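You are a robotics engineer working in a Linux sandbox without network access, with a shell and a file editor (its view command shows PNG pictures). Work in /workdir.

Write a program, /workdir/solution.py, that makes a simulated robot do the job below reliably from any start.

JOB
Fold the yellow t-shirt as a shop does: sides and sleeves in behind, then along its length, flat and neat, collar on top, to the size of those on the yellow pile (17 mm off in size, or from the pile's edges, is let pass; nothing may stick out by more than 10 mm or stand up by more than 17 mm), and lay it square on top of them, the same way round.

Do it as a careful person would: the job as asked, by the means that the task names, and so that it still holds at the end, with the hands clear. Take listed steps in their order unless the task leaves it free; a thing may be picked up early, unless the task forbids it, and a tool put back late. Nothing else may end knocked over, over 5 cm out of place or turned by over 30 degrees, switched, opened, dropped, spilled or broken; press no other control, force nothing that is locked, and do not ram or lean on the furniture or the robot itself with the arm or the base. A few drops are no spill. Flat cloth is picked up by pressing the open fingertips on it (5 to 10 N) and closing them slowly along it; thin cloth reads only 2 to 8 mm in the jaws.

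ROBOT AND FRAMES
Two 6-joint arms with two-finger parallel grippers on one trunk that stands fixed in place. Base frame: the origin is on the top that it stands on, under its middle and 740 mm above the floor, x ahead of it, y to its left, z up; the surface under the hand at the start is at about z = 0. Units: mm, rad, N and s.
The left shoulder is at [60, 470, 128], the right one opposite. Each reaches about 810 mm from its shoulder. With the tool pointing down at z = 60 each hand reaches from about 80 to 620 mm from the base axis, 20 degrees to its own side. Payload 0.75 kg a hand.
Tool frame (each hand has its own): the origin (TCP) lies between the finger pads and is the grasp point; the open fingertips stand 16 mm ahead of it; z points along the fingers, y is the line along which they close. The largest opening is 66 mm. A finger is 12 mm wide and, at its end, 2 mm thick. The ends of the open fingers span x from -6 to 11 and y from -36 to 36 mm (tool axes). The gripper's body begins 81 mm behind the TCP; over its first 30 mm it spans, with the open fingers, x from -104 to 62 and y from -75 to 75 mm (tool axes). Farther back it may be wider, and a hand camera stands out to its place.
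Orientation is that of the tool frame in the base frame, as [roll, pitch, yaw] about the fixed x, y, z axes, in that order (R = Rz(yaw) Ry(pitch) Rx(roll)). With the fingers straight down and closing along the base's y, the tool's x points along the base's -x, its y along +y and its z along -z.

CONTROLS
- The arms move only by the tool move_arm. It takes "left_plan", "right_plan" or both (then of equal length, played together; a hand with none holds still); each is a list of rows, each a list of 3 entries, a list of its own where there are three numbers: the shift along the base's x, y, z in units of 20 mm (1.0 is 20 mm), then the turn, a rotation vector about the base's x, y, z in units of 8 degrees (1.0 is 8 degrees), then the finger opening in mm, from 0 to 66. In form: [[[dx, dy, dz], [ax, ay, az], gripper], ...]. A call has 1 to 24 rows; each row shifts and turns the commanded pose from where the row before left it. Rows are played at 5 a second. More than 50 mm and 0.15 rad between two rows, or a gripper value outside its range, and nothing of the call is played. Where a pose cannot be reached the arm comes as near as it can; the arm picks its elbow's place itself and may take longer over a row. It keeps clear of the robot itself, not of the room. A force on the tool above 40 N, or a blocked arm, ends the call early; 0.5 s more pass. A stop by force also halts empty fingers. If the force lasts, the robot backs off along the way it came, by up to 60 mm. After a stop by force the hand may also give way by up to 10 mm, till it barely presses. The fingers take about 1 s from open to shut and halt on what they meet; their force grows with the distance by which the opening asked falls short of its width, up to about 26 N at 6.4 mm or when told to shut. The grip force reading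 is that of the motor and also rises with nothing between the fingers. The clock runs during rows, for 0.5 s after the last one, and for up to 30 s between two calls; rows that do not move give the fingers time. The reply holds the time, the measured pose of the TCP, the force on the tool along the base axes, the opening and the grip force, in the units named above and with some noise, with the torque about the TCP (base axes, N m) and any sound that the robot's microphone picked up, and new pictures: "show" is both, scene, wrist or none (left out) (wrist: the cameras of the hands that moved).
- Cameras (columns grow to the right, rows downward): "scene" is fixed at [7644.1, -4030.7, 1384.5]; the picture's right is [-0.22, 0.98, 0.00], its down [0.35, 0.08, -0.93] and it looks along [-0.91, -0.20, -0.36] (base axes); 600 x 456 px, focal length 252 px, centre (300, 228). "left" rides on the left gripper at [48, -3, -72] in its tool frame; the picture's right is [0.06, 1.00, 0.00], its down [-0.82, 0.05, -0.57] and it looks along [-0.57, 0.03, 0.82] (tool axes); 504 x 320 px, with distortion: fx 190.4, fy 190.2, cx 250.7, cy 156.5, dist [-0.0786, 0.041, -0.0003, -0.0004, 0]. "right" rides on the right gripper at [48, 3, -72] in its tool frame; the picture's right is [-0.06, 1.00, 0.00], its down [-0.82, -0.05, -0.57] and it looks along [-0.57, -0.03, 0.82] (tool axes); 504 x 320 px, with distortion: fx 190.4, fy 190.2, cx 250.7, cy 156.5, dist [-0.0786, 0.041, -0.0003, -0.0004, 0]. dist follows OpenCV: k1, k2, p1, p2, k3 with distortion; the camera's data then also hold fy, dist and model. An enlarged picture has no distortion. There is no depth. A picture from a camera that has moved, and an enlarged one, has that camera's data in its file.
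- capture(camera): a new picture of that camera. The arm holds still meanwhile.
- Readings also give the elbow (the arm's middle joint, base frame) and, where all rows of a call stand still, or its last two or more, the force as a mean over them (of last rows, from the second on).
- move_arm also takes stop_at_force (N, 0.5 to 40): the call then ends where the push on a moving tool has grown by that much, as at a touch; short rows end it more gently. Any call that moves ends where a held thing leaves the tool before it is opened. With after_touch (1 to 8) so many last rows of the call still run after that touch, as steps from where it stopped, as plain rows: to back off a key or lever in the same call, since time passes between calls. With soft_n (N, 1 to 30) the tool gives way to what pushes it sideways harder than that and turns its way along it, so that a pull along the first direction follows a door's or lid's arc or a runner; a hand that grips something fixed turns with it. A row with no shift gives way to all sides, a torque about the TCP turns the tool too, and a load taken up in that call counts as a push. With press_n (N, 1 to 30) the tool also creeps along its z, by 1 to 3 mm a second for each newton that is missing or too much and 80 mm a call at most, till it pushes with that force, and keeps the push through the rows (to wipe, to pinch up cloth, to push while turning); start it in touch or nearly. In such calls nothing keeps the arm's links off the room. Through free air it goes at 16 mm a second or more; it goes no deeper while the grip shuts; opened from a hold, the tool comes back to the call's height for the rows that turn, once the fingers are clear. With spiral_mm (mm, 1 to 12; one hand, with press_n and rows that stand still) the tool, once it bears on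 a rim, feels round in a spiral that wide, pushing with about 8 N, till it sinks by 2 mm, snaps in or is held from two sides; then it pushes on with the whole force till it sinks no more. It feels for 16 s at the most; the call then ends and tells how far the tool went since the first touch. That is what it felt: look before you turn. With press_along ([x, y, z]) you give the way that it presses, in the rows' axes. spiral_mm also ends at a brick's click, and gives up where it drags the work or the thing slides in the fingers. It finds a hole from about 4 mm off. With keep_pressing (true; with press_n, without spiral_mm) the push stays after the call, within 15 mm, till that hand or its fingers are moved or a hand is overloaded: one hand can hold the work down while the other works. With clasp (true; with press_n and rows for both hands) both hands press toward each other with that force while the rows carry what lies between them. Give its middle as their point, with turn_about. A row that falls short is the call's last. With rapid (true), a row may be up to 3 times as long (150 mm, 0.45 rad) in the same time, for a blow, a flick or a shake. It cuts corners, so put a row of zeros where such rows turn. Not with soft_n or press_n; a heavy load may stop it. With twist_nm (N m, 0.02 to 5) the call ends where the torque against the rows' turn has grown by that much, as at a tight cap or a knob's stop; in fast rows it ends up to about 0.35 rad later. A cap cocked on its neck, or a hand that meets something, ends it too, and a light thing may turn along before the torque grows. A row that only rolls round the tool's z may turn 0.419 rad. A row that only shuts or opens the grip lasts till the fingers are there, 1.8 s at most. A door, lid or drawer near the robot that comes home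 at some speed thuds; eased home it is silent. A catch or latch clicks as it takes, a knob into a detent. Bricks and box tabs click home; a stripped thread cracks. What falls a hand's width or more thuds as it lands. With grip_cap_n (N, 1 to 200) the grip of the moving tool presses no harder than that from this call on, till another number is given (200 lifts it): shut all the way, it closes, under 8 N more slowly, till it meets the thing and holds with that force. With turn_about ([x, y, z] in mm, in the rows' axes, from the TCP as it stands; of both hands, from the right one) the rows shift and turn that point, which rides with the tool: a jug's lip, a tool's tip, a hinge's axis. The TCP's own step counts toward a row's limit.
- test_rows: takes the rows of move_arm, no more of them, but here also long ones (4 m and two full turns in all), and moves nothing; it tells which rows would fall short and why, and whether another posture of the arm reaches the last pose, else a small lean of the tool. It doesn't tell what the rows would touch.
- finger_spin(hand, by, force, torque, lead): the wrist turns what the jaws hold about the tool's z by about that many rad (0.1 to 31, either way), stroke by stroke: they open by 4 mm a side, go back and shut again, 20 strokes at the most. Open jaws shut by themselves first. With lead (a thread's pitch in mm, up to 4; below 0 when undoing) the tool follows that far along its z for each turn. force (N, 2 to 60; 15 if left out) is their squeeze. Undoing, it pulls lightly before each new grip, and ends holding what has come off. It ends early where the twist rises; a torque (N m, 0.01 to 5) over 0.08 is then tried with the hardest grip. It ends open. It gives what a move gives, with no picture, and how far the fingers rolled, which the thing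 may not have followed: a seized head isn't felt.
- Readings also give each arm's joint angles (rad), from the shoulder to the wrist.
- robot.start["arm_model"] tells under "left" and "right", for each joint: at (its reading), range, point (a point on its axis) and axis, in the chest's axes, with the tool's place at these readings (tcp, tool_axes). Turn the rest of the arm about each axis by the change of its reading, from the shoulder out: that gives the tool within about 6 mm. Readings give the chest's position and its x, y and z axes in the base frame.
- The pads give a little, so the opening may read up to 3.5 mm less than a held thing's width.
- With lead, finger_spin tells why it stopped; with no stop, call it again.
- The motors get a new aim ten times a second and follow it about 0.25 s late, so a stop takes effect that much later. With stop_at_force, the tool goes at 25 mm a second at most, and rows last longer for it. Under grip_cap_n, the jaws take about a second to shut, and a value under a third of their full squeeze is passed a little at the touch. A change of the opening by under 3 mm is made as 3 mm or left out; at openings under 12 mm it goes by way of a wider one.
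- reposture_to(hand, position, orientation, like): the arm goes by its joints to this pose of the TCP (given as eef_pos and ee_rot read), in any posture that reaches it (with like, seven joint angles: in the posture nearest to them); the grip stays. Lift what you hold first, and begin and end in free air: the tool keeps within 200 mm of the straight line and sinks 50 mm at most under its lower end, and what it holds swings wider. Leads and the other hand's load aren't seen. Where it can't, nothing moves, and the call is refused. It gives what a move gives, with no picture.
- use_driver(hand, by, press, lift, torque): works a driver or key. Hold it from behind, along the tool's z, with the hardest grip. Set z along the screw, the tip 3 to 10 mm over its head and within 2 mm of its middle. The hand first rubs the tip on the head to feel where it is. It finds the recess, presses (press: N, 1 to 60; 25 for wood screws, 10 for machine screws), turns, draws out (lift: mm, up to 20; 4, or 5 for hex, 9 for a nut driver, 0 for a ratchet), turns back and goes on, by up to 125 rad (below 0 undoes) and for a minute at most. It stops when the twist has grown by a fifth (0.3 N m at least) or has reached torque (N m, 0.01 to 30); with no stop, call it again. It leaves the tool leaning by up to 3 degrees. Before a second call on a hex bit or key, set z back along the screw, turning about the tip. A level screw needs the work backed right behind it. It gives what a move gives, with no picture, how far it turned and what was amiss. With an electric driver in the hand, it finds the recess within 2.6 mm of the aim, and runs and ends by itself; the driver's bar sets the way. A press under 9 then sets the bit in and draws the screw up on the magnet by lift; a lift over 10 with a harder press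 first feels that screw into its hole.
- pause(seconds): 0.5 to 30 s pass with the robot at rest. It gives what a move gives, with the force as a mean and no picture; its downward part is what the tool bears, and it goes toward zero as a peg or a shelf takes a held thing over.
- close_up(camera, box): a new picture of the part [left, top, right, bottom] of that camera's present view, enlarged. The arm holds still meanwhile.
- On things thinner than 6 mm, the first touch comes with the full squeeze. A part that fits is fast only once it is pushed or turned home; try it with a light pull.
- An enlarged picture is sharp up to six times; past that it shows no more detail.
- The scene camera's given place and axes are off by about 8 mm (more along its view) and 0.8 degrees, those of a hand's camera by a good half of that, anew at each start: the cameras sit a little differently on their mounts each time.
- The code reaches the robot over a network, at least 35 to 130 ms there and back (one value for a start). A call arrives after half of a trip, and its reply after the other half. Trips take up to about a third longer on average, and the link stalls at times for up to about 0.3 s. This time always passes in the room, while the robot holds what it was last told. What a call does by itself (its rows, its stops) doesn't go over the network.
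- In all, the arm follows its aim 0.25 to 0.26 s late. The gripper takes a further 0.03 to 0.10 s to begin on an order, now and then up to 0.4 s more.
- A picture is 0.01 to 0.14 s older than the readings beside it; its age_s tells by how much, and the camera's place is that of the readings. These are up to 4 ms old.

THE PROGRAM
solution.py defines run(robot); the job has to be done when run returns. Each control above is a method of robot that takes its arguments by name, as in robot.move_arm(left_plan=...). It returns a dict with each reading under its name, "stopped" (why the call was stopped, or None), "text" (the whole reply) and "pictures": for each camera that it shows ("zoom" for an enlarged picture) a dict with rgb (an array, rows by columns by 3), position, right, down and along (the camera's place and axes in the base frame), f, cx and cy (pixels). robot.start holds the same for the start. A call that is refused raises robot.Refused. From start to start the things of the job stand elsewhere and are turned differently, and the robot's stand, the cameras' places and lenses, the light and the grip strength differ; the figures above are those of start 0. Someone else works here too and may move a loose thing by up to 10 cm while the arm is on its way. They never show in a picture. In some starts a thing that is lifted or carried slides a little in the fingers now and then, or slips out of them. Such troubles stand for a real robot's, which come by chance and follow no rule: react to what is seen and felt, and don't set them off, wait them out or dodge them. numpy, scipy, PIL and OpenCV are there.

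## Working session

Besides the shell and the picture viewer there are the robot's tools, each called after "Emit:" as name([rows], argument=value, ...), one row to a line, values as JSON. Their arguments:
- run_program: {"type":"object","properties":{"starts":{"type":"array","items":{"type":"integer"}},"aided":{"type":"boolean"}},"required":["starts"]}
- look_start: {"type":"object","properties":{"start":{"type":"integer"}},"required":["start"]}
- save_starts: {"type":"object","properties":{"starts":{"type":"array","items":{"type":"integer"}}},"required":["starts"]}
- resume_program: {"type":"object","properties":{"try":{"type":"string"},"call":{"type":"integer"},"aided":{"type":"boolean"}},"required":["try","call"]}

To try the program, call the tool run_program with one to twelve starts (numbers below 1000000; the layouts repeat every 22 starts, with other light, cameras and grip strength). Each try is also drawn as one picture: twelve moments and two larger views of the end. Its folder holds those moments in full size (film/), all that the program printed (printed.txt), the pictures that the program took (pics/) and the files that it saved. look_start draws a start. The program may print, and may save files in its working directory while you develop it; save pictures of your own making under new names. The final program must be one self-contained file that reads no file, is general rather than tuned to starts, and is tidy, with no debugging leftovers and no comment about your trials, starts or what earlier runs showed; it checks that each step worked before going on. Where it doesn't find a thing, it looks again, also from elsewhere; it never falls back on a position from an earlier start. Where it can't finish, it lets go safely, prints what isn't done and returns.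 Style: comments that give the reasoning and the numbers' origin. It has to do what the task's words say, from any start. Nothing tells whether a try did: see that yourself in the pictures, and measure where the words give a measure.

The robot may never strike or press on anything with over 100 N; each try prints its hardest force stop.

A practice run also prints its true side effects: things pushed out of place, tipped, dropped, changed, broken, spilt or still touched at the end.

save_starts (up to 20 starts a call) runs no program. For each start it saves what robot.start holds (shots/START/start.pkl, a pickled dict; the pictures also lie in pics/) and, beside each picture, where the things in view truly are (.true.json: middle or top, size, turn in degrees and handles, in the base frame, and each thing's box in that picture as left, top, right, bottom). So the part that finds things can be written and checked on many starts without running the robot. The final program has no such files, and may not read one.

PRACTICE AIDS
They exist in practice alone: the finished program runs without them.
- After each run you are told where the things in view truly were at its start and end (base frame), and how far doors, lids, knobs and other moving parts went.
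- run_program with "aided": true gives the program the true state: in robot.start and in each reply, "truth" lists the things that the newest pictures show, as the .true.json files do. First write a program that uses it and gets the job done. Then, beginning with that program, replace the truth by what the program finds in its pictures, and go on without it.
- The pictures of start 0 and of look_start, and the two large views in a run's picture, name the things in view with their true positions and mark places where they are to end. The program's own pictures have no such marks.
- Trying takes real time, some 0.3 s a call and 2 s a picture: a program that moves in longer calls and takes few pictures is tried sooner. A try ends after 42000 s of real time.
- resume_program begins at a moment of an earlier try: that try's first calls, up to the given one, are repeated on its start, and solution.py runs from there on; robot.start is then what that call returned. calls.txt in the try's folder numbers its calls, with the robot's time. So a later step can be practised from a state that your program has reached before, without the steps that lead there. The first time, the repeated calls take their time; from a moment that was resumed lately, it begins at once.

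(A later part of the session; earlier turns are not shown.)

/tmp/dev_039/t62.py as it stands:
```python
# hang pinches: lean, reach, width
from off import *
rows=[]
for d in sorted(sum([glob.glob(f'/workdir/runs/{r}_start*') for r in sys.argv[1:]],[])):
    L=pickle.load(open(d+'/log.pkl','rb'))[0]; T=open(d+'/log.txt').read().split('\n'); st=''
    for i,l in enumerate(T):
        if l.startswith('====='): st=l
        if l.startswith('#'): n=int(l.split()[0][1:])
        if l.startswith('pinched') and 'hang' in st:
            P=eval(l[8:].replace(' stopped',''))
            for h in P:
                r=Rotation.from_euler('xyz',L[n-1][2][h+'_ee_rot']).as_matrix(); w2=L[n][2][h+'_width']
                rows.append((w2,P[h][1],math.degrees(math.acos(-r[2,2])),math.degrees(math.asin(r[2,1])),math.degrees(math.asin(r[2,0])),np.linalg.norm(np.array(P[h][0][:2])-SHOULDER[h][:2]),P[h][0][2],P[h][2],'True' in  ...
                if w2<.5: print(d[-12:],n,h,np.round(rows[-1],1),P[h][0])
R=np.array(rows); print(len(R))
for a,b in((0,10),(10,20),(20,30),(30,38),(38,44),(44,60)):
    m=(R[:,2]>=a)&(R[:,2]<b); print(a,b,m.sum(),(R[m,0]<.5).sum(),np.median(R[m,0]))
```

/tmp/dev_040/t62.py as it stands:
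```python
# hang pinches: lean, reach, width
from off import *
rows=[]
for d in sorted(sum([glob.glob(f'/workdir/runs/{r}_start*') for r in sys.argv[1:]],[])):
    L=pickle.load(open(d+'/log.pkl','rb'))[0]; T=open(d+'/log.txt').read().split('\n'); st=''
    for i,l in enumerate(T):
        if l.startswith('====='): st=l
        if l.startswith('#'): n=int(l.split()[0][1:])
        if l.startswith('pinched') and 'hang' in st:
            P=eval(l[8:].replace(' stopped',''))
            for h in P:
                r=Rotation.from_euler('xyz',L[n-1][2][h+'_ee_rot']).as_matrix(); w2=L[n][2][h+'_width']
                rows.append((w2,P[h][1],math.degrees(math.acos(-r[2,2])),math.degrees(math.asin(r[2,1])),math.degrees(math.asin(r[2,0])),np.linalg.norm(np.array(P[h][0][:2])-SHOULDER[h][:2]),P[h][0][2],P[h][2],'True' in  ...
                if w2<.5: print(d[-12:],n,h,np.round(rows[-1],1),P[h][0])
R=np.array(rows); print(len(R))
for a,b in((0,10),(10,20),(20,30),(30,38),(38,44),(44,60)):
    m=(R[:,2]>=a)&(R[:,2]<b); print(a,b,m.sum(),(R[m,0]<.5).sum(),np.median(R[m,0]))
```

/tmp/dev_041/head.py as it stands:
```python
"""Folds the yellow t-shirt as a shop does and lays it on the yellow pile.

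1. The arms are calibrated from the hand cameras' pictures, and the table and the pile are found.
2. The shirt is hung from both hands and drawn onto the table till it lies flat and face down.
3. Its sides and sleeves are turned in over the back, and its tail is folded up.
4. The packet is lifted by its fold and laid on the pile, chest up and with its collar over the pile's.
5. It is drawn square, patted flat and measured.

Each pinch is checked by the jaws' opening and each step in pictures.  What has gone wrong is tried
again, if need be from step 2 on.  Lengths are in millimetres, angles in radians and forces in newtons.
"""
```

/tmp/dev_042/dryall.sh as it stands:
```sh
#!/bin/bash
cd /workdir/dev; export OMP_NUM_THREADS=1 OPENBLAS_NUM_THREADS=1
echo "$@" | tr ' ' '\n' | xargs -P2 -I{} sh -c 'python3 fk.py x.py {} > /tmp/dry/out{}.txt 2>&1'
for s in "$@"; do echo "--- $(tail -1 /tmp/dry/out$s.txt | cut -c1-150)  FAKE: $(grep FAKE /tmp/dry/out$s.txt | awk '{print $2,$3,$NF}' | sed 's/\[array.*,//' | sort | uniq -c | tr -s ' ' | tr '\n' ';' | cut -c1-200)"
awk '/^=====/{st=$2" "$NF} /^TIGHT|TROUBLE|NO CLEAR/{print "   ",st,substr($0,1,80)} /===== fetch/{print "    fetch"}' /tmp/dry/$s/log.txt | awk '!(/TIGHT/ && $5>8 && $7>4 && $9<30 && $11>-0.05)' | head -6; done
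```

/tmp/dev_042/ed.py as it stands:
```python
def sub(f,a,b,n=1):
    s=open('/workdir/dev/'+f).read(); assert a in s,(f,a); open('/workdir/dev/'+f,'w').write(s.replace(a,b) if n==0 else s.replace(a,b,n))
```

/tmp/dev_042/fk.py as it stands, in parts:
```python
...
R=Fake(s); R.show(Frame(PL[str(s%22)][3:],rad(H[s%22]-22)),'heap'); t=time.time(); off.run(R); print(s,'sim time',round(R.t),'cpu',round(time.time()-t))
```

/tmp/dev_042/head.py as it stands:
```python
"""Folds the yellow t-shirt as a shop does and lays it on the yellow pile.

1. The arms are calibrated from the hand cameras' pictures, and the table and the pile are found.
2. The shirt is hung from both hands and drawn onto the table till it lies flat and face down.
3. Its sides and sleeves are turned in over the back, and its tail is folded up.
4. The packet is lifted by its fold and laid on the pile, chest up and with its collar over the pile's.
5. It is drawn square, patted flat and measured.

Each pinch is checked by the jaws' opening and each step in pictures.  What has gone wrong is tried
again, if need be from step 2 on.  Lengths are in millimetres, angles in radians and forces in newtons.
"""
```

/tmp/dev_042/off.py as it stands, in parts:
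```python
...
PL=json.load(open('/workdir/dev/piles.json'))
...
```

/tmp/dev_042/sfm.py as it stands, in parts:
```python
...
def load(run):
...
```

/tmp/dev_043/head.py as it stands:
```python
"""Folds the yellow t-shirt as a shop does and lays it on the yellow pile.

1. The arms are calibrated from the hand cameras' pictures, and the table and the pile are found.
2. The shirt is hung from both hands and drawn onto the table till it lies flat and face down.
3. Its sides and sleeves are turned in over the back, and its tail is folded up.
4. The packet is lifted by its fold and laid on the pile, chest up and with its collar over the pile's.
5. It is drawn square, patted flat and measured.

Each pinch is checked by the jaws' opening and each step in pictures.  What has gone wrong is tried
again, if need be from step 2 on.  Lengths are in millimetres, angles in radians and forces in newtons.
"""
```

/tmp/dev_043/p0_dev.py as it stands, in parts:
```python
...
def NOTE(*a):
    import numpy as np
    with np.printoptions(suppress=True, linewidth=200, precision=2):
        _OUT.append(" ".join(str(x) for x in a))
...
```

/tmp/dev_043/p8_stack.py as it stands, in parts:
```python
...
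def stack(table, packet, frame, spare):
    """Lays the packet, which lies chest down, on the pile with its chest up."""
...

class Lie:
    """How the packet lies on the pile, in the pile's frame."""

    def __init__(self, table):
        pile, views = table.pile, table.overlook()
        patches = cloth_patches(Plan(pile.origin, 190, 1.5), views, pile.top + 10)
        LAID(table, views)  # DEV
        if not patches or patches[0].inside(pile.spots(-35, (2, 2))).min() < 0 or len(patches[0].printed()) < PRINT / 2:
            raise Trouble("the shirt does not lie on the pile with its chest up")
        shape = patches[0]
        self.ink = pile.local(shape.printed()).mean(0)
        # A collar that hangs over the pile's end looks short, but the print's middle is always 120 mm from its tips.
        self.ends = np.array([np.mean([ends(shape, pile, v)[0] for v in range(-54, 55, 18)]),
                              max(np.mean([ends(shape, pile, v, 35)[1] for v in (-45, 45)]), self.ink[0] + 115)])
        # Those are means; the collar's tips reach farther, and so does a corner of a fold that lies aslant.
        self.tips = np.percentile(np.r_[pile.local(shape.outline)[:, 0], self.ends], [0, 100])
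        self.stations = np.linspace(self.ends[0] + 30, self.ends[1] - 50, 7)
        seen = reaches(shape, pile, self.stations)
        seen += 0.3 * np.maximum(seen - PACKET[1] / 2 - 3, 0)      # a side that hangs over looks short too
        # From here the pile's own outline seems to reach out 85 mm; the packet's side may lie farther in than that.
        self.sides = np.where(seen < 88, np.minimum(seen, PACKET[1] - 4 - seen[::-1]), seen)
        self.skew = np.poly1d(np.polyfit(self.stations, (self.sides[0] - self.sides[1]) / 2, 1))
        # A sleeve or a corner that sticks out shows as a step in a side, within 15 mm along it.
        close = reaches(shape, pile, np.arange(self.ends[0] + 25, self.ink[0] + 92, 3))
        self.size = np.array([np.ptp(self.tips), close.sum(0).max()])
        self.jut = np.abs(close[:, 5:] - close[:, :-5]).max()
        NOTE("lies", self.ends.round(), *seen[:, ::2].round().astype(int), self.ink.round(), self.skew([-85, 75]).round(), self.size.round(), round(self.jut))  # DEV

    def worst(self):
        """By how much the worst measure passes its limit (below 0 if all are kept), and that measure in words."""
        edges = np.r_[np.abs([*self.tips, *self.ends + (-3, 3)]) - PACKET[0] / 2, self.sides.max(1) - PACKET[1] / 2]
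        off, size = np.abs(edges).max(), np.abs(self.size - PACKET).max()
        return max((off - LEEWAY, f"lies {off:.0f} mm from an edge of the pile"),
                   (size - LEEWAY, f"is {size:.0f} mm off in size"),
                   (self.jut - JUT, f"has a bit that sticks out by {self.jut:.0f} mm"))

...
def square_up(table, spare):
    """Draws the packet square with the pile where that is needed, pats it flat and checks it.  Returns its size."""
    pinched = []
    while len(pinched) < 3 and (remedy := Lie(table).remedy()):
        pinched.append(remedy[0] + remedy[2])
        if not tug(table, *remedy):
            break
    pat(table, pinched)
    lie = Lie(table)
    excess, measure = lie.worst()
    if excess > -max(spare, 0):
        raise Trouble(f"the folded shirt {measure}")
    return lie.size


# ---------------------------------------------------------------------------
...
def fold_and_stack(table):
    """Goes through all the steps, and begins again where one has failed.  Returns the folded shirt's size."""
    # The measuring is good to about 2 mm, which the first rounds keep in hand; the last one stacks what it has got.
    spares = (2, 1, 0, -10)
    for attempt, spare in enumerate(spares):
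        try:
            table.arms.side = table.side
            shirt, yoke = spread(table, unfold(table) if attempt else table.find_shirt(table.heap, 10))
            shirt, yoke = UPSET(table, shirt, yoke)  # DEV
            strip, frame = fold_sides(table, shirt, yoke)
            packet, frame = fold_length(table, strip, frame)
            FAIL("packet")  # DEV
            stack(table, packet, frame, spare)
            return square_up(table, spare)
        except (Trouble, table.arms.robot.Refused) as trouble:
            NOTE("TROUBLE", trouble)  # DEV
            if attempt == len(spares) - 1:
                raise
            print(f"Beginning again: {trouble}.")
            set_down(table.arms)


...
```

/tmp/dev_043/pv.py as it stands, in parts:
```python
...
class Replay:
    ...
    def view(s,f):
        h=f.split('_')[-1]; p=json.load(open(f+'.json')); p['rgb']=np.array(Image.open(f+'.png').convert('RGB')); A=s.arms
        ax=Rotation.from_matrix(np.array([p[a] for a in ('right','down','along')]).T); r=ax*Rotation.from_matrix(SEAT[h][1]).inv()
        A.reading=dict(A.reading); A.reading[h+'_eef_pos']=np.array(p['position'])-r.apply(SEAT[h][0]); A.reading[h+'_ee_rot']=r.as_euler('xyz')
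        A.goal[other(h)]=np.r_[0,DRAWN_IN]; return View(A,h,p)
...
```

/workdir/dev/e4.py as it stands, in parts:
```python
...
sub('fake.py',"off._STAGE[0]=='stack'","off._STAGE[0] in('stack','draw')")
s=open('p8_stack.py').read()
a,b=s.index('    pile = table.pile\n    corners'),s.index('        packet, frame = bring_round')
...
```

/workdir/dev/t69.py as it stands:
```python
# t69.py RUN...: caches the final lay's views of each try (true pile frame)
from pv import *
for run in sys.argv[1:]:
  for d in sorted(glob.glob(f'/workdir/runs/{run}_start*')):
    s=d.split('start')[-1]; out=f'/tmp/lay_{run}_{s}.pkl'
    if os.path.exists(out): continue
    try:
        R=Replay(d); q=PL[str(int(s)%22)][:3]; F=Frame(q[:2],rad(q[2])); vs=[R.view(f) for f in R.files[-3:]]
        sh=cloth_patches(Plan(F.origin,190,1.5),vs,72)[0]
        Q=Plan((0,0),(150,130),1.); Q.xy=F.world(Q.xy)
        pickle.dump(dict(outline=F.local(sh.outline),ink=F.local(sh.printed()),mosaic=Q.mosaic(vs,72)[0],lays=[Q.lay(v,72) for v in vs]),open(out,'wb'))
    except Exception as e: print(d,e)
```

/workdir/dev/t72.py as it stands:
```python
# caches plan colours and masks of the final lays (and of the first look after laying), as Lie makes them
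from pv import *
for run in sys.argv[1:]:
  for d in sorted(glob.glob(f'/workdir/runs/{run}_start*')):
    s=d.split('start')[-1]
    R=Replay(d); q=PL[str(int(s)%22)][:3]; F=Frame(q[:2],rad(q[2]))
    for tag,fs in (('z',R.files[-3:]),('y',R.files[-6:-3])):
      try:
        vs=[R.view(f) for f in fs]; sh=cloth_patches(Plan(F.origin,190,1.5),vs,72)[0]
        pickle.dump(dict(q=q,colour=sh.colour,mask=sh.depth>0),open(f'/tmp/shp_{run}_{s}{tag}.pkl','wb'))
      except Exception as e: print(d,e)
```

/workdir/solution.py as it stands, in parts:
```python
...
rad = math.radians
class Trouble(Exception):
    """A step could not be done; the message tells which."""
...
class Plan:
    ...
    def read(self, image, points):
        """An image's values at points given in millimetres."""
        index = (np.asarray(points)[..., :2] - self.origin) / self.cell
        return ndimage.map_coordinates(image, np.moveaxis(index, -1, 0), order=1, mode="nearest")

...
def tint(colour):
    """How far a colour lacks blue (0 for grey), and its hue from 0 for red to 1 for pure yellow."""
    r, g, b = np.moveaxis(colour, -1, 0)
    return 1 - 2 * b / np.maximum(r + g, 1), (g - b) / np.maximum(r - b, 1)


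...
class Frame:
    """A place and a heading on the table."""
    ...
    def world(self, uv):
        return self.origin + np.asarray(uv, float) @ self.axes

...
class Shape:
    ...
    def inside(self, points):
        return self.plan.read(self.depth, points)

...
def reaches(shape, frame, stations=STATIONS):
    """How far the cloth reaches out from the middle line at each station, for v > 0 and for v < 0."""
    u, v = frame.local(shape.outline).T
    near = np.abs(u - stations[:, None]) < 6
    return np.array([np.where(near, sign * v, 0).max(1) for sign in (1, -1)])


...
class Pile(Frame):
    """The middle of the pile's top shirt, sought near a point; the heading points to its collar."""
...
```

View /tmp/a.png

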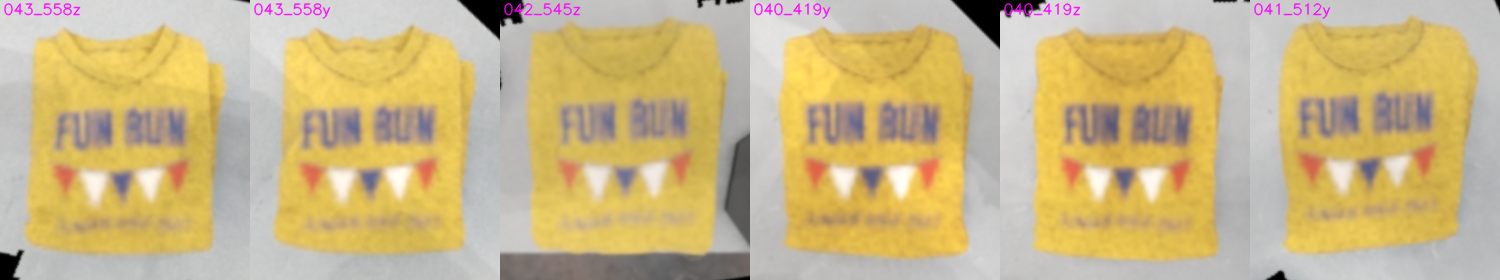

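```bash
cd /workdir/dev; python3 - <<'E'
from ed import sub
f='p8_stack.py'
sub(f,'''class Lie:
    """How the packet lies on the pile, in the pile's frame."""
''','''def pleated(shape, chest):
    """Whether a pleat runs across the chest, which is given as a frame at the print's middle.

    It shows as a line of plain cloth, 15 mm long or more, that is darker than what lies 4.5 mm to either side of it.
    The knit and the cameras' grain darken such a line by up to 2 %, a pleat by 5 % or more.
    """
    grid = chest.world(np.stack(np.mgrid[-130:60:1.5, -110:110:1.5], -1))     # the collar's seams lie beyond this
    colour = np.dstack([shape.plan.read(layer, grid) for layer in np.moveaxis(shape.colour, -1, 0)])
    strength, cloth = tint(colour)[0], shape.inside(grid) > 3
    plain = cloth & (strength > 0.93 * np.percentile(strength[cloth], 70))
    light = ndimage.uniform_filter1d(colour[..., 0], 5, axis=1)
    dip = plain * (1 - light / np.minimum(np.roll(light, 3, 0), np.roll(light, -3, 0)).clip(1))
    return ndimage.minimum_filter1d(ndimage.maximum_filter1d(dip, 3, axis=0), 11, axis=1).max() > 0.036


class Lie:
    """How the packet lies on the pile, in the pile's frame."""
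''')
sub(f,'''        self.jut = np.abs(close[:, 5:] - close[:, :-5]).max()
''','''        # A shoulder slopes, so there it takes a kink to show the tail's corner, with the side going on after it.
        upper = reaches(shape, pile, self.ink[0] + np.arange(70, 125, 1.5)) - np.median(close, axis=1)[:, None]
        kinks = (upper[:, :-10] - 2 * upper[:, 5:-5] + upper[:, 10:]) * (upper[:, 10:] > -22)
        self.jut = max(np.abs(close[:, 5:] - close[:, :-5]).max(), kinks.max())
        self.pleated = pleated(shape, Frame(pile.world(self.ink), pile.angle))
''')
sub(f,'''        raise Trouble(f"the folded shirt {measure}")
''','''        raise Trouble(f"the folded shirt {measure}")
    if lie.pleated:
        raise Trouble("the folded shirt has a pleat across its chest")
''')
sub(f,"spares = (2, 1, 0, -10)","spares = (2, 2, 1, 0, -10)")
E
cat > t75.py <<'E'
# the real Lie on the saved final pictures
from pv import *
import types
LAID=lambda *a:None
import off; off.LAID=LAID
for run in sys.argv[1:]:
  out=[]
  for d in sorted(glob.glob(f'/workdir/runs/{run}_start*')):
    s=d.split('start')[-1]; R=Replay(d); q=PL[str(int(s)%22)][:3]
    p=Pile.__new__(Pile); Frame.__init__(p,q[:2],rad(q[2])); p.top=62
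    try:
        L=Lie(types.SimpleNamespace(pile=p,overlook=lambda:[R.view(f) for f in R.files[-3:]]))
        e,m=L.worst(); out.append(f"{s}:{e:.0f}/j{L.jut:.0f}"+(' PLEAT' if L.pleated else '')+(f' [{m}]' if e>-2 else ''))
    except Trouble as t: out.append(f'{s}: {t}')
  print(run,*out,sep='  ')
E
python3 t75.py 039 040 041 042 043; ./dryall.sh 0 12; python3 final.py; diff /tmp/solution_043.py ../solution.py
```

```text
039  396:-3/j5  400:-1/j9 [has a bit that sticks out by 9 mm]  401:-7/j3  402:-6/j4  406:-5/j5  407:-6/j2  408:-8/j2  409:-7/j3  411:-7/j3  412:-7/j3  416:-6/j3  417:-5/j4
040  419:-2/j8  420:-8/j2  421:-3/j7  422:-4/j6  423:-3/j3  425:-6/j4  426:-5/j3  435:-2/j6 [lies 15 mm from an edge of the pile]  444:-3/j3  457:1/j5 [is 18 mm off in size]  479:-6/j4  501:2/j4 [lies 19 mm from an edge of the pile]
041  506:-5/j3  507:-1/j4 [is 16 mm off in size]  508:-3/j4  509:-4/j6  510:-7/j3  511:-6/j4  512:-2/j8 [has a bit that sticks out by 8 mm]  513:-6/j4  514:-7/j3  515:-6/j4  516:2/j4 [lies 19 mm from an edge of the pile]  517:-7/j3
042  518:-7/j3  519:-6/j4 PLEAT  520:-7/j3  521:-2/j4  522:-6/j4  523:-7/j3  524:-7/j2  525:-8/j2  526:-7/j2  527:-6/j4  528:-8/j2  545:-2/j8
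043  551:-5/j5 PLEAT  552:-6/j4  553:-5/j5  554:-7/j3  555:-5/j5  556:-8/j2  557:-7/j3  558:4/j14 [has a bit that sticks out by 14 mm]  559:-6/j4  560:-7/j3  567:-7/j3  589:-4/j3
--- 0 sim time 329 cpu 21  FAKE: 
    stack 334 TIGHT arms 33 pole 19 intrusion 46 joints 0.01 0/18r[ 127. -303.   79.]p28i46 13
--- 12 sim time 326 cpu 20  FAKE: 
    stack 347 TIGHT arms 3 pole 21 intrusion 0 joints 0.01
2274 lines; over 120: 0 longest 120
[]
2102a2103,2117
> def pleated(shape, chest):
>     """Whether a pleat runs across the chest, which is given as a frame at the print's middle.
> 
>     It shows as a line of plain cloth, 15 mm long or more, that is darker than what lies 4.5 mm to either side of it.
>     The knit and the cameras' grain darken such a line by up to 2 %, a pleat by 5 % or more.
>     """
>     grid = chest.world(np.stack(np.mgrid[-130:60:1.5, -110:110:1.5], -1))     # the collar's seams lie beyond this
>     colour = np.dstack([shape.plan.read(layer, grid) for layer in np.moveaxis(shape.colour, -1, 0)])
>     strength, cloth = tint(colour)[0], shape.inside(grid) > 3
>     plain = cloth & (strength > 0.93 * np.percentile(strength[cloth], 70))
>     light = ndimage.uniform_filter1d(colour[..., 0], 5, axis=1)
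>     dip = plain * (1 - light / np.minimum(np.roll(light, 3, 0), np.roll(light, -3, 0)).clip(1))
>     return ndimage.minimum_filter1d(ndimage.maximum_filter1d(dip, 3, axis=0), 11, axis=1).max() > 0.036
> 
> 
2127c2142,2146
<         self.jut = np.abs(close[:, 5:] - close[:, :-5]).max()
---
>         # A shoulder slopes, so there it takes a kink to show the tail's corner, with the side going on after it.
>         upper = reaches(shape, pile, self.ink[0] + np.arange(70, 125, 1.5)) - np.median(close, axis=1)[:, None]
>         kinks = (upper[:, :-10] - 2 * upper[:, 5:-5] + upper[:, 10:]) * (upper[:, 10:] > -22)
>         self.jut = max(np.abs(close[:, 5:] - close[:, :-5]).max(), kinks.max())
>         self.pleated = pleated(shape, Frame(pile.world(self.ink), pile.angle))
2215a2235,2236
>     if lie.pleated:
>         raise Trouble("the folded shirt has a pleat across its chest")
2225c2246
<     spares = (2, 1, 0, -10)
---
>     spares = (2, 2, 1, 0, -10)
```

```bash
cd /workdir/dev; cp ../solution.py /tmp/solution_044.py; rm -rf /tmp/dev_044; mkdir /tmp/dev_044; cp p*.py head.py x.py /tmp/dev_044/; grep -c "DEV\|NOTE(" ../solution.py
```

```text
0
```

Emit:
run_program(starts=[550,561,562,563,564,565,566,568,569,570,571,573])

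```text
start 550: the program ran to its end; ended at 560 s after 532 calls; force stops 0; side effects: none; picture: runs/044_start550/film.png
truly, at the start (base frame, mm): yellow t-shirt middle [137.0, 153.0, 24.0], its own corners (two of the hem, then the upper outer ends) [[125.0, 181.0, 1.0], [117.0, 157.0, 1.0], [169.0, 108.0, 1.0], [55.0, 154.0, 7.0]], the middle of its top edge [197.0, 163.0, 10.0], 23% lying open; tape roll middle [491.0, -406.0, 24.0], turned -88.0 degrees; forme leaflet middle [521.0, -697.0, 133.0], turned 2.0 degrees; card box middle [720.0, -378.0, 18.0], turned 100.0 degrees
truly, at the end (base frame, mm): yellow t-shirt middle [160.0, -215.0, 75.0], its own corners (two of the hem, then the upper outer ends) [[207.0, -162.0, 75.0], [263.0, -218.0, 74.0], [208.0, -193.0, 75.0], [165.0, -148.0, 76.0]], the middle of its top edge [248.0, -160.0, 64.0], 26% lying open; folded yellow t-shirt middle [167.0, -211.0, 52.0], turned -59.0 degrees; folded yellow t-shirt middle [166.0, -216.0, 31.0], turned -58.0 degrees; folded yellow t-shirt middle [174.0, -218.0, 10.0], turned -60.0 degrees
The shirt is folded to 223 by 180 mm and lies on the pile.

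start 561: the program ran to its end; ended at 1199 s after 1213 calls; force stops 0; side effects: none; picture: runs/044_start561/film.png
truly, at the start (base frame, mm): yellow t-shirt middle [139.0, 141.0, 24.0], its own corners (two of the hem, then the upper outer ends) [[124.0, 168.0, 1.0], [118.0, 143.0, 1.0], [173.0, 99.0, 1.0], [56.0, 137.0, 7.0]], the middle of its top edge [197.0, 156.0, 10.0], 23% lying open; tape roll middle [547.0, -458.0, 24.0], turned -84.0 degrees; forme leaflet middle [596.0, -746.0, 133.0], turned 6.0 degrees; card box middle [774.0, -415.0, 18.0], turned 104.0 degrees
truly, at the end (base frame, mm): yellow t-shirt middle [157.0, -275.0, 75.0], its own corners (two of the hem, then the upper outer ends) [[243.0, -275.0, 69.0], [221.0, -355.0, 73.0], [183.0, -306.0, 80.0], [175.0, -291.0, 73.0]], the middle of its top edge [268.0, -301.0, 65.0], 27% lying open; folded yellow t-shirt middle [165.0, -272.0, 52.0], turned -102.0 degrees; folded yellow t-shirt middle [162.0, -274.0, 31.0], turned -101.0 degrees; folded yellow t-shirt middle [167.0, -279.0, 10.0], turned -104.0 degrees
Beginning again: the folded shirt lies 17 mm from an edge of the pile.
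The shirt is folded to 229 by 190 mm and lies on the pile.

start 562: the program ran to its end; ended at 1588 s after 1652 calls; force stops 0; side effects: none; picture: runs/044_start562/film.png
truly, at the start (base frame, mm): tape roll middle [355.0, -552.0, 24.0], turned -101.0 degrees; card box middle [584.0, -576.0, 18.0], turned 87.0 degrees; forme leaflet middle [319.0, -842.0, 133.0], turned -11.0 degrees
truly, at the end (base frame, mm): yellow t-shirt middle [71.0, -219.0, 74.0], its own corners (two of the hem, then the upper outer ends) [[149.0, -165.0, 64.0], [169.0, -235.0, 67.0], [95.0, -178.0, 75.0], [114.0, -253.0, 72.0]], the middle of its top edge [188.0, -203.0, 64.0], 28% lying open; folded yellow t-shirt middle [84.0, -222.0, 52.0], turned -81.0 degrees; folded yellow t-shirt middle [83.0, -224.0, 31.0], turned -80.0 degrees; folded yellow t-shirt middle [90.0, -227.0, 10.0], turned -83.0 degrees
Beginning again: the folded shirt is 18 mm off in size.
Beginning again: the folded shirt is 22 mm off in size.
The shirt is folded to 230 by 192 mm and lies on the pile.

start 563: the program ran to its end; ended at 416 s after 429 calls; force stops 0; side effects: none; picture: runs/044_start563/film.png
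truly, at the start (base frame, mm): yellow t-shirt middle [195.0, 88.0, 24.0], its own corners (two of the hem, then the upper outer ends) [[177.0, 113.0, 1.0], [174.0, 88.0, 1.0], [235.0, 52.0, 1.0], [114.0, 73.0, 7.0]], the middle of its top edge [251.0, 111.0, 10.0], 24% lying open; folded yellow t-shirt middle [229.0, -265.0, 52.0], turned -118.0 degrees; folded yellow t-shirt middle [225.0, -260.0, 31.0], turned -117.0 degrees; folded yellow t-shirt middle [228.0, -268.0, 10.0], turned -120.0 degrees
truly, at the end (base frame, mm): yellow t-shirt middle [219.0, -263.0, 75.0], its own corners (two of the hem, then the upper outer ends) [[305.0, -286.0, 74.0], [286.0, -370.0, 67.0], [270.0, -262.0, 76.0], [225.0, -318.0, 71.0]], the middle of its top edge [317.0, -317.0, 65.0], 27% lying open; folded yellow t-shirt middle [229.0, -265.0, 52.0], turned -118.0 degrees; folded yellow t-shirt middle [225.0, -260.0, 31.0], turned -117.0 degrees; folded yellow t-shirt middle [228.0, -268.0, 10.0], turned -120.0 degrees
The shirt is folded to 229 by 193 mm and lies on the pile.

start 564: the program ran to its end; ended at 502 s after 519 calls; force stops 0; side effects: none; picture: runs/044_start564/film.png
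truly, at the start (base frame, mm): yellow t-shirt middle [168.0, 168.0, 24.0], its own corners (two of the hem, then the upper outer ends) [[147.0, 191.0, 1.0], [147.0, 166.0, 1.0], [211.0, 136.0, 1.0], [89.0, 144.0, 7.0]], the middle of its top edge [221.0, 197.0, 10.0], 23% lying open; tape roll middle [580.0, -421.0, 24.0], turned -84.0 degrees; forme leaflet middle [633.0, -708.0, 133.0], turned 6.0 degrees
truly, at the end (base frame, mm): yellow t-shirt middle [118.0, -195.0, 75.0], its own corners (two of the hem, then the upper outer ends) [[187.0, -149.0, 70.0], [225.0, -214.0, 69.0], [123.0, -183.0, 83.0], [132.0, -209.0, 67.0]], the middle of its top edge [231.0, -167.0, 64.0], 28% lying open; folded yellow t-shirt middle [127.0, -186.0, 52.0], turned -72.0 degrees; folded yellow t-shirt middle [127.0, -182.0, 31.0], turned -71.0 degrees; folded yellow t-shirt middle [135.0, -185.0, 10.0], turned -73.0 degrees
The shirt is folded to 231 by 194 mm and lies on the pile.

start 565: the program ran to its end; ended at 465 s after 487 calls; force stops 0; side effects: none; picture: runs/044_start565/film.png
truly, at the start (base frame, mm): yellow t-shirt middle [9.0, 161.0, 24.0], its own corners (two of the hem, then the upper outer ends) [[8.0, 192.0, 1.0], [-8.0, 172.0, 1.0], [22.0, 108.0, 1.0], [-66.0, 193.0, 7.0]], the middle of its top edge [69.0, 149.0, 10.0], 24% lying open; tape roll middle [381.0, -480.0, 24.0], turned -94.0 degrees; card box middle [611.0, -476.0, 18.0], turned 94.0 degrees; forme leaflet middle [380.0, -772.0, 133.0], turned -4.0 degrees; card box middle [682.0, 511.0, 18.0], turned 81.0 degrees
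truly, at the end (base frame, mm): yellow t-shirt middle [23.0, -215.0, 75.0], its own corners (two of the hem, then the upper outer ends) [[90.0, -151.0, 67.0], [128.0, -210.0, 67.0], [18.0, -187.0, 86.0], [29.0, -163.0, 74.0]], the middle of its top edge [128.0, -175.0, 64.0], 27% lying open; folded yellow t-shirt middle [40.0, -208.0, 52.0], turned -66.0 degrees; folded yellow t-shirt middle [38.0, -213.0, 31.0], turned -65.0 degrees; folded yellow t-shirt middle [46.0, -216.0, 10.0], turned -68.0 degrees
The shirt is folded to 227 by 183 mm and lies on the pile.

start 566: the program ran to its end; ended at 497 s after 536 calls; force stops 0; side effects: none; picture: runs/044_start566/film.png
truly, at the start (base frame, mm): yellow t-shirt middle [72.0, 226.0, 24.0], its own corners (two of the hem, then the upper outer ends) [[67.0, 257.0, 1.0], [53.0, 235.0, 1.0], [92.0, 176.0, 1.0], [-7.0, 248.0, 7.0]], the middle of its top edge [132.0, 222.0, 10.0], 23% lying open; tape roll middle [495.0, -413.0, 24.0], turned -87.0 degrees; forme leaflet middle [528.0, -703.0, 133.0], turned 3.0 degrees; card box middle [724.0, -383.0, 18.0], turned 101.0 degrees; folded yellow t-shirt middle [253.0, -103.0, 52.0], turned -103.0 degrees; folded yellow t-shirt middle [250.0, -107.0, 31.0], turned -102.0 degrees; folded yellow t-shirt middle [255.0, -112.0, 10.0], turned -104.0 degrees
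truly, at the end (base frame, mm): yellow t-shirt middle [243.0, -99.0, 74.0], its own corners (two of the hem, then the upper outer ends) [[343.0, -84.0, 74.0], [334.0, -156.0, 71.0], [298.0, -123.0, 70.0], [287.0, -58.0, 76.0]], the middle of its top edge [350.0, -123.0, 67.0], 27% lying open; folded yellow t-shirt middle [253.0, -103.0, 52.0], turned -103.0 degrees
The shirt is folded to 222 by 189 mm and lies on the pile.

start 568: the program ran to its end; ended at 1172 s after 1101 calls; force stops 0; side effects: none; picture: runs/044_start568/film.png
truly, at the start (base frame, mm): yellow t-shirt middle [174.0, 44.0, 24.0], its own corners (two of the hem, then the upper outer ends) [[161.0, 72.0, 1.0], [154.0, 48.0, 1.0], [207.0, 1.0, 1.0], [92.0, 43.0, 7.0]], the middle of its top edge [234.0, 57.0, 10.0], 23% lying open; tape roll middle [502.0, -528.0, 24.0], turned -90.0 degrees; folded yellow t-shirt middle [251.0, -228.0, 52.0], turned -61.0 degrees; folded yellow t-shirt middle [249.0, -233.0, 31.0], turned -60.0 degrees; folded yellow t-shirt middle [257.0, -235.0, 10.0], turned -63.0 degrees; card box middle [732.0, -507.0, 18.0], turned 98.0 degrees; forme leaflet middle [523.0, -819.0, 133.0], turned 0.0 degrees
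truly, at the end (base frame, mm): yellow t-shirt middle [248.0, -232.0, 75.0], its own corners (two of the hem, then the upper outer ends) [[311.0, -164.0, 70.0], [355.0, -230.0, 68.0], [274.0, -209.0, 77.0], [280.0, -183.0, 72.0]], the middle of its top edge [348.0, -175.0, 64.0], 28% lying open; folded yellow t-shirt middle [251.0, -227.0, 52.0], turned -61.0 degrees; folded yellow t-shirt middle [249.0, -233.0, 31.0], turned -60.0 degrees; folded yellow t-shirt middle [257.0, -235.0, 10.0], turned -63.0 degrees
Beginning again: the folded shirt is 17 mm off in size.
The shirt is folded to 231 by 192 mm and lies on the pile.

start 569: the program ran to its end; ended at 721 s after 804 calls; force stops 0; side effects: none; picture: runs/044_start569/film.png
truly, at the start (base frame, mm): yellow t-shirt middle [195.0, 70.0, 24.0], its own corners (two of the hem, then the upper outer ends) [[201.0, 100.0, 1.0], [181.0, 84.0, 1.0], [196.0, 15.0, 1.0], [128.0, 117.0, 7.0]], the middle of its top edge [251.0, 45.0, 10.0], 23% lying open; folded yellow t-shirt middle [123.0, -232.0, 52.0], turned -87.0 degrees; folded yellow t-shirt middle [123.0, -227.0, 31.0], turned -86.0 degrees; folded yellow t-shirt middle [130.0, -233.0, 10.0], turned -88.0 degrees
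truly, at the end (base frame, mm): yellow t-shirt middle [113.0, -231.0, 74.0], its own corners (two of the hem, then the upper outer ends) [[178.0, -195.0, 65.0], [188.0, -257.0, 70.0], [171.0, -198.0, 82.0], [145.0, -266.0, 74.0]], the middle of its top edge [238.0, -204.0, 62.0], 30% lying open; folded yellow t-shirt middle [123.0, -232.0, 52.0], turned -87.0 degrees; folded yellow t-shirt middle [123.0, -227.0, 31.0], turned -86.0 degrees; folded yellow t-shirt middle [130.0, -233.0, 10.0], turned -88.0 degrees
The shirt is folded to 235 by 192 mm and lies on the pile.

start 570: the program ran to its end; ended at 1078 s after 1129 calls; force stops 0; side effects: none; picture: runs/044_start570/film.png
truly, at the start (base frame, mm): yellow t-shirt middle [118.0, 148.0, 24.0], its own corners (two of the hem, then the upper outer ends) [[119.0, 178.0, 1.0], [101.0, 160.0, 1.0], [127.0, 94.0, 1.0], [45.0, 186.0, 7.0]], the middle of its top edge [176.0, 131.0, 10.0], 23% lying open; tape roll middle [445.0, -468.0, 24.0], turned -96.0 degrees; forme leaflet middle [433.0, -760.0, 133.0], turned -6.0 degrees; card box middle [676.0, -473.0, 18.0], turned 92.0 degrees; folded yellow t-shirt middle [251.0, -118.0, 10.0], turned -125.0 degrees
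truly, at the end (base frame, mm): yellow t-shirt middle [246.0, -111.0, 74.0], its own corners (two of the hem, then the upper outer ends) [[364.0, -121.0, 72.0], [297.0, -212.0, 70.0], [280.0, -160.0, 70.0], [288.0, -122.0, 67.0]], the middle of its top edge [340.0, -165.0, 64.0], 28% lying open; folded yellow t-shirt middle [252.0, -115.0, 52.0], turned -123.0 degrees; folded yellow t-shirt middle [249.0, -110.0, 31.0], turned -122.0 degrees
Beginning again: the folded shirt has a bit that sticks out by 12 mm.
The shirt is folded to 227 by 201 mm and lies on the pile.

start 571: the program ran to its end; ended at 410 s after 432 calls; force stops 0; side effects: none; picture: runs/044_start571/film.png
truly, at the start (base frame, mm): tape roll middle [323.0, -461.0, 24.0], turned -98.0 degrees; card box middle [554.0, -473.0, 18.0], turned 90.0 degrees; forme leaflet middle [302.0, -752.0, 133.0], turned -8.0 degrees
truly, at the end (base frame, mm): yellow t-shirt middle [-15.0, -250.0, 76.0], its own corners (two of the hem, then the upper outer ends) [[67.0, -221.0, 64.0], [68.0, -279.0, 64.0], [-18.0, -225.0, 84.0], [-5.0, -257.0, 68.0]], the middle of its top edge [99.0, -229.0, 62.0], 29% lying open; folded yellow t-shirt middle [-15.0, -245.0, 52.0], turned -76.0 degrees; folded yellow t-shirt middle [-17.0, -249.0, 31.0], turned -75.0 degrees; folded yellow t-shirt middle [-9.0, -251.0, 10.0], turned -77.0 degrees
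The shirt is folded to 222 by 204 mm and lies on the pile.

start 573: the program ran to its end; ended at 401 s after 508 calls; force stops 0; side effects: none; picture: runs/044_start573/film.png
truly, at the start (base frame, mm): yellow t-shirt middle [175.0, 46.0, 24.0], its own corners (two of the hem, then the upper outer ends) [[181.0, 76.0, 1.0], [161.0, 61.0, 1.0], [177.0, -8.0, 1.0], [108.0, 93.0, 7.0]], the middle of its top edge [231.0, 22.0, 10.0], 23% lying open; tape roll middle [490.0, -533.0, 24.0], turned -94.0 degrees; folded yellow t-shirt middle [198.0, -218.0, 10.0], turned -111.0 degrees; card box middle [721.0, -528.0, 18.0], turned 94.0 degrees; forme leaflet middle [491.0, -825.0, 133.0], turned -4.0 degrees
truly, at the end (base frame, mm): yellow t-shirt middle [190.0, -207.0, 75.0], its own corners (two of the hem, then the upper outer ends) [[284.0, -208.0, 66.0], [266.0, -276.0, 68.0], [203.0, -212.0, 77.0], [235.0, -190.0, 71.0]], the middle of its top edge [300.0, -235.0, 64.0], 27% lying open; folded yellow t-shirt middle [197.0, -209.0, 52.0], turned -109.0 degrees; folded yellow t-shirt middle [194.0, -212.0, 31.0], turned -108.0 degrees; folded yellow t-shirt middle [198.0, -218.0, 10.0], turned -111.0 degrees
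The shirt is folded to 229 by 193 mm and lies on the pile.
```

```bash
cd /workdir/dev; python3 t62.py 044
```

```text
550 0 u -110.0 114.0 v -93.0 88.0 size [224. 181.] step 3.0 ink [-19.  -7.] cam [ 5. -2.] t 559.7
561 11 u -118.0 112.0 v -98.0 92.0 size [230. 190.] step 4.0 ink [-18. -10.] cam [3. 3.] t 1198.6
562 12 u -114.0 118.0 v -97.0 98.0 size [233. 196.] step 2.0 ink [-18.   0.] cam [10. 11.] t 1588.0
563 13 u -119.0 110.0 v -104.0 90.0 size [230. 194.] step 3.0 ink [-22.  -8.] cam [-1.  2.] t 415.9
564 14 u -119.0 111.0 v -105.0 89.0 size [229. 194.] step 3.0 ink [-17. -13.] cam [2. 1.] t 501.9
565 15 u -129.0 98.0 v -92.0 94.0 size [227. 186.] step 4.0 ink [-36.  -3.] cam [-9.  8.] t 465.4
566 16 u -109.0 115.0 v -92.0 97.0 size [224. 189.] step 3.0 ink [-19.   5.] cam [7. 4.] t 496.6
568 18 u -112.0 117.0 v -101.0 92.0 size [230. 193.] step 3.0 ink [-13.   5.] cam [ 2. 10.] t 1171.5
569 19 u -118.0 119.0 v -91.0 103.0 size [236. 194.] step 2.0 ink [-1. 10.] cam [-2. 11.] t 720.5
570 20 u -117.0 110.0 v -105.0 97.0 size [227. 202.] step 2.0 ink [-23.   3.] cam [ 1. -0.] t 1077.5
571 21 u -101.0 123.0 v -106.0 101.0 size [223. 207.] step 3.0 ink [ 0. -1.] cam [ 0. -3.] t 410.1
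573 1 u -121.0 108.0 v -100.0 94.0 size [229. 193.] step 3.0 ink [-25.   3.] cam [-10.   6.] t 401.5
```

View /tmp/a.png

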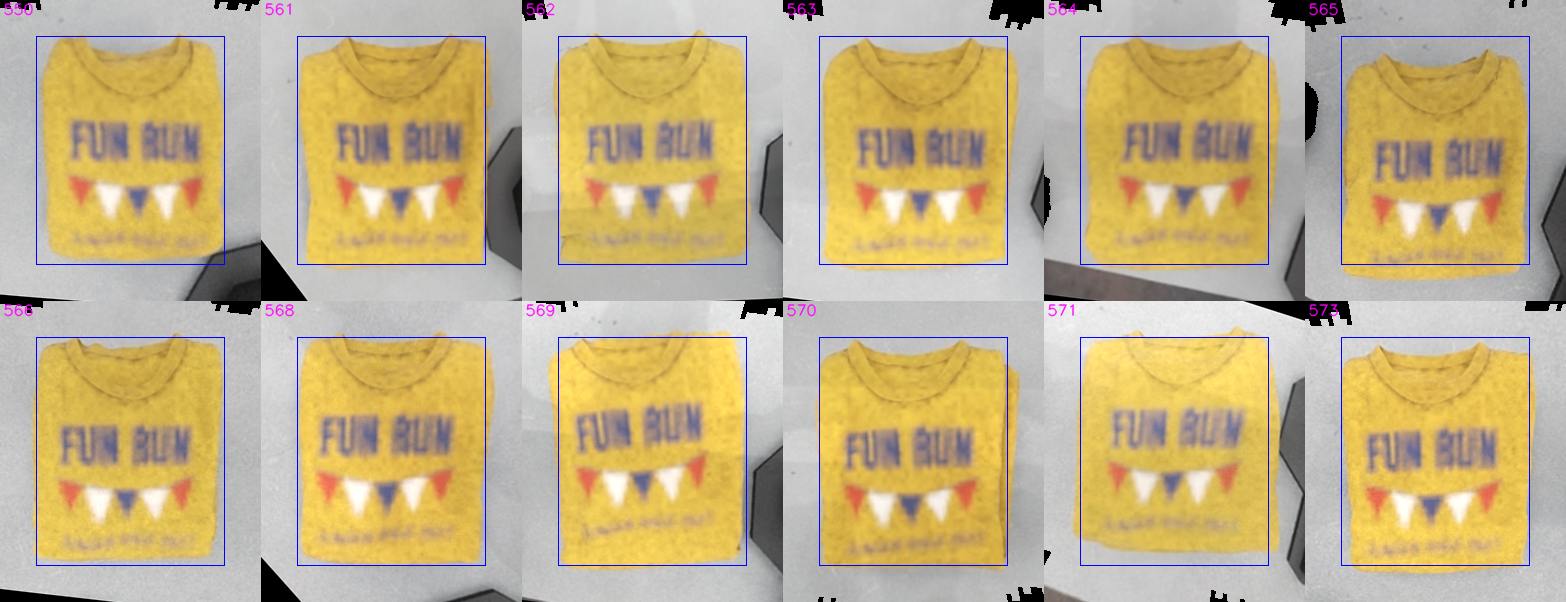

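```bash
cd /workdir/dev; export OMP_NUM_THREADS=1; python3 t69.py 044; python3 t72.py 044; python3 t75.py 044; python3 - <<'E'
import pickle,numpy as np,cv2,glob
ims=[]
for f in sorted(glob.glob('/tmp/lay_044_*.pkl')):
    D=pickle.load(open(f,'rb')); c,s,a=cv2.minAreaRect(D['outline'].astype(np.float32)); print(f[13:16],np.round(c),np.round(sorted(s)),round((a+45)%90-45,1))
for k in ('044_570','044_571','044_569'):
    D=pickle.load(open(f'/tmp/lay_{k}.pkl','rb'))
    im=np.ascontiguousarray(np.clip(D['mosaic']*.9,0,255).astype(np.uint8)[::-1,::-1]); im=cv2.resize(im,None,fx=2,fy=2,interpolation=cv2.INTER_CUBIC)
    cv2.rectangle(im,(2*(130-94),2*(150-114)),(2*(130+94),2*(150+114)),(0,0,255),1)
    cv2.putText(im,k,(3,15),0,.5,(255,0,255)); ims.append(im)
    u,v=D['outline'].T
    print(k,[(s,round(-v[np.abs(u-s)<2].min()),round(v[np.abs(u-s)<2].max())) for s in range(-90,101,10)])
from PIL import Image
row=[]
for s in (570,571,569):
    im=Image.open(f'/workdir/runs/044_start{s}/film.png').convert('RGB').crop((645,600,1275,1000))
    a=np.array(im).astype(int); m=((a[...,0]-a[...,2]>85)&(a[...,1]-a[...,2]>70)).astype(np.uint8)
    m=cv2.morphologyEx(m,cv2.MORPH_OPEN,np.ones((5,5),np.uint8)); m=cv2.dilate(m,np.ones((15,15),np.uint8))
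    n,l,st,c=cv2.connectedComponentsWithStats(m)
    if n>1:
        k=1+st[1:,4].argmax(); x,y,w,h=st[k,:4]; r=max(w,h)/2+8; cx,cy=x+w/2,y+h/2
        im=im.crop((int(cx-r),int(cy-r),int(cx+r),int(cy+r)))
    row.append(np.array(im.resize((522,522),Image.LANCZOS)))
cv2.imwrite('/tmp/c044.png',np.vstack([np.hstack(ims),np.hstack(row)])[...,::-1])
E
```

```text
044  550:-7/j3  561:-6/j4  562:-8/j2  563:-7/j3  564:-5/j3  565:5/j4 [lies 22 mm from an edge of the pile]  566:-7/j3  568:-7/j3  569:-8/j2  570:-3/j7  571:-1/j3 [is 16 mm off in size]  573:-5/j3
550 [ 2. -3.] [180. 222.] 1.2
561 [-2. -4.] [190. 229.] 1.1
562 [ 2. -0.] [193. 230.] 2.0
563 [-4. -7.] [194. 230.] 0.3
564 [-6. -6.] [194. 229.] -2.7
565 [-15.   0.] [183. 230.] -1.8
566 [3. 3.] [189. 223.] 0.1
568 [ 3. -5.] [193. 229.] 0.1
569 [0. 2.] [192. 231.] 4.1
570 [-3. -3.] [202. 225.] -0.7
571 [11. -4.] [205. 225.] -1.1
573 [-7. -6.] [193. 227.] 2.5
044_570 [(-90, 93, 91), (-80, 94, 92), (-70, 95, 91), (-60, 96, 90), (-50, 96, 90), (-40, 97, 91), (-30, 98, 93), (-20, 98, 93), (-10, 100, 94), (0, 100, 95), (10, 101, 95), (20, 102, 95), (30, 102, 96), (40, 103, 97), (50, 104, 97), (60, 104, 94), (70, 105, 94), (80, 102, 93), (90, 91, 90), (100, 85, 75)]
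044_571 [(-90, 104, 84), (-80, 103, 100), (-70, 104, 100), (-60, 102, 99), (-50, 102, 98), (-40, 101, 97), (-30, 100, 97), (-20, 103, 97), (-10, 104, 96), (0, 105, 97), (10, 104, 96), (20, 106, 96), (30, 105, 95), (40, 104, 95), (50, 102, 95), (60, 101, 92), (70, 99, 92), (80, 98, 90), (90, 95, 88), (100, 93, 84)]
044_569 [(-90, 87, 88), (-80, 88, 90), (-70, 89, 91), (-60, 89, 91), (-50, 89, 92), (-40, 89, 93), (-30, 90, 94), (-20, 89, 95), (-10, 89, 96), (0, 90, 97), (10, 89, 96), (20, 89, 97), (30, 90, 97), (40, 90, 98), (50, 91, 99), (60, 90, 101), (70, 89, 102), (80, 88, 103), (90, 85, 101), (100, 83, 93)]
```

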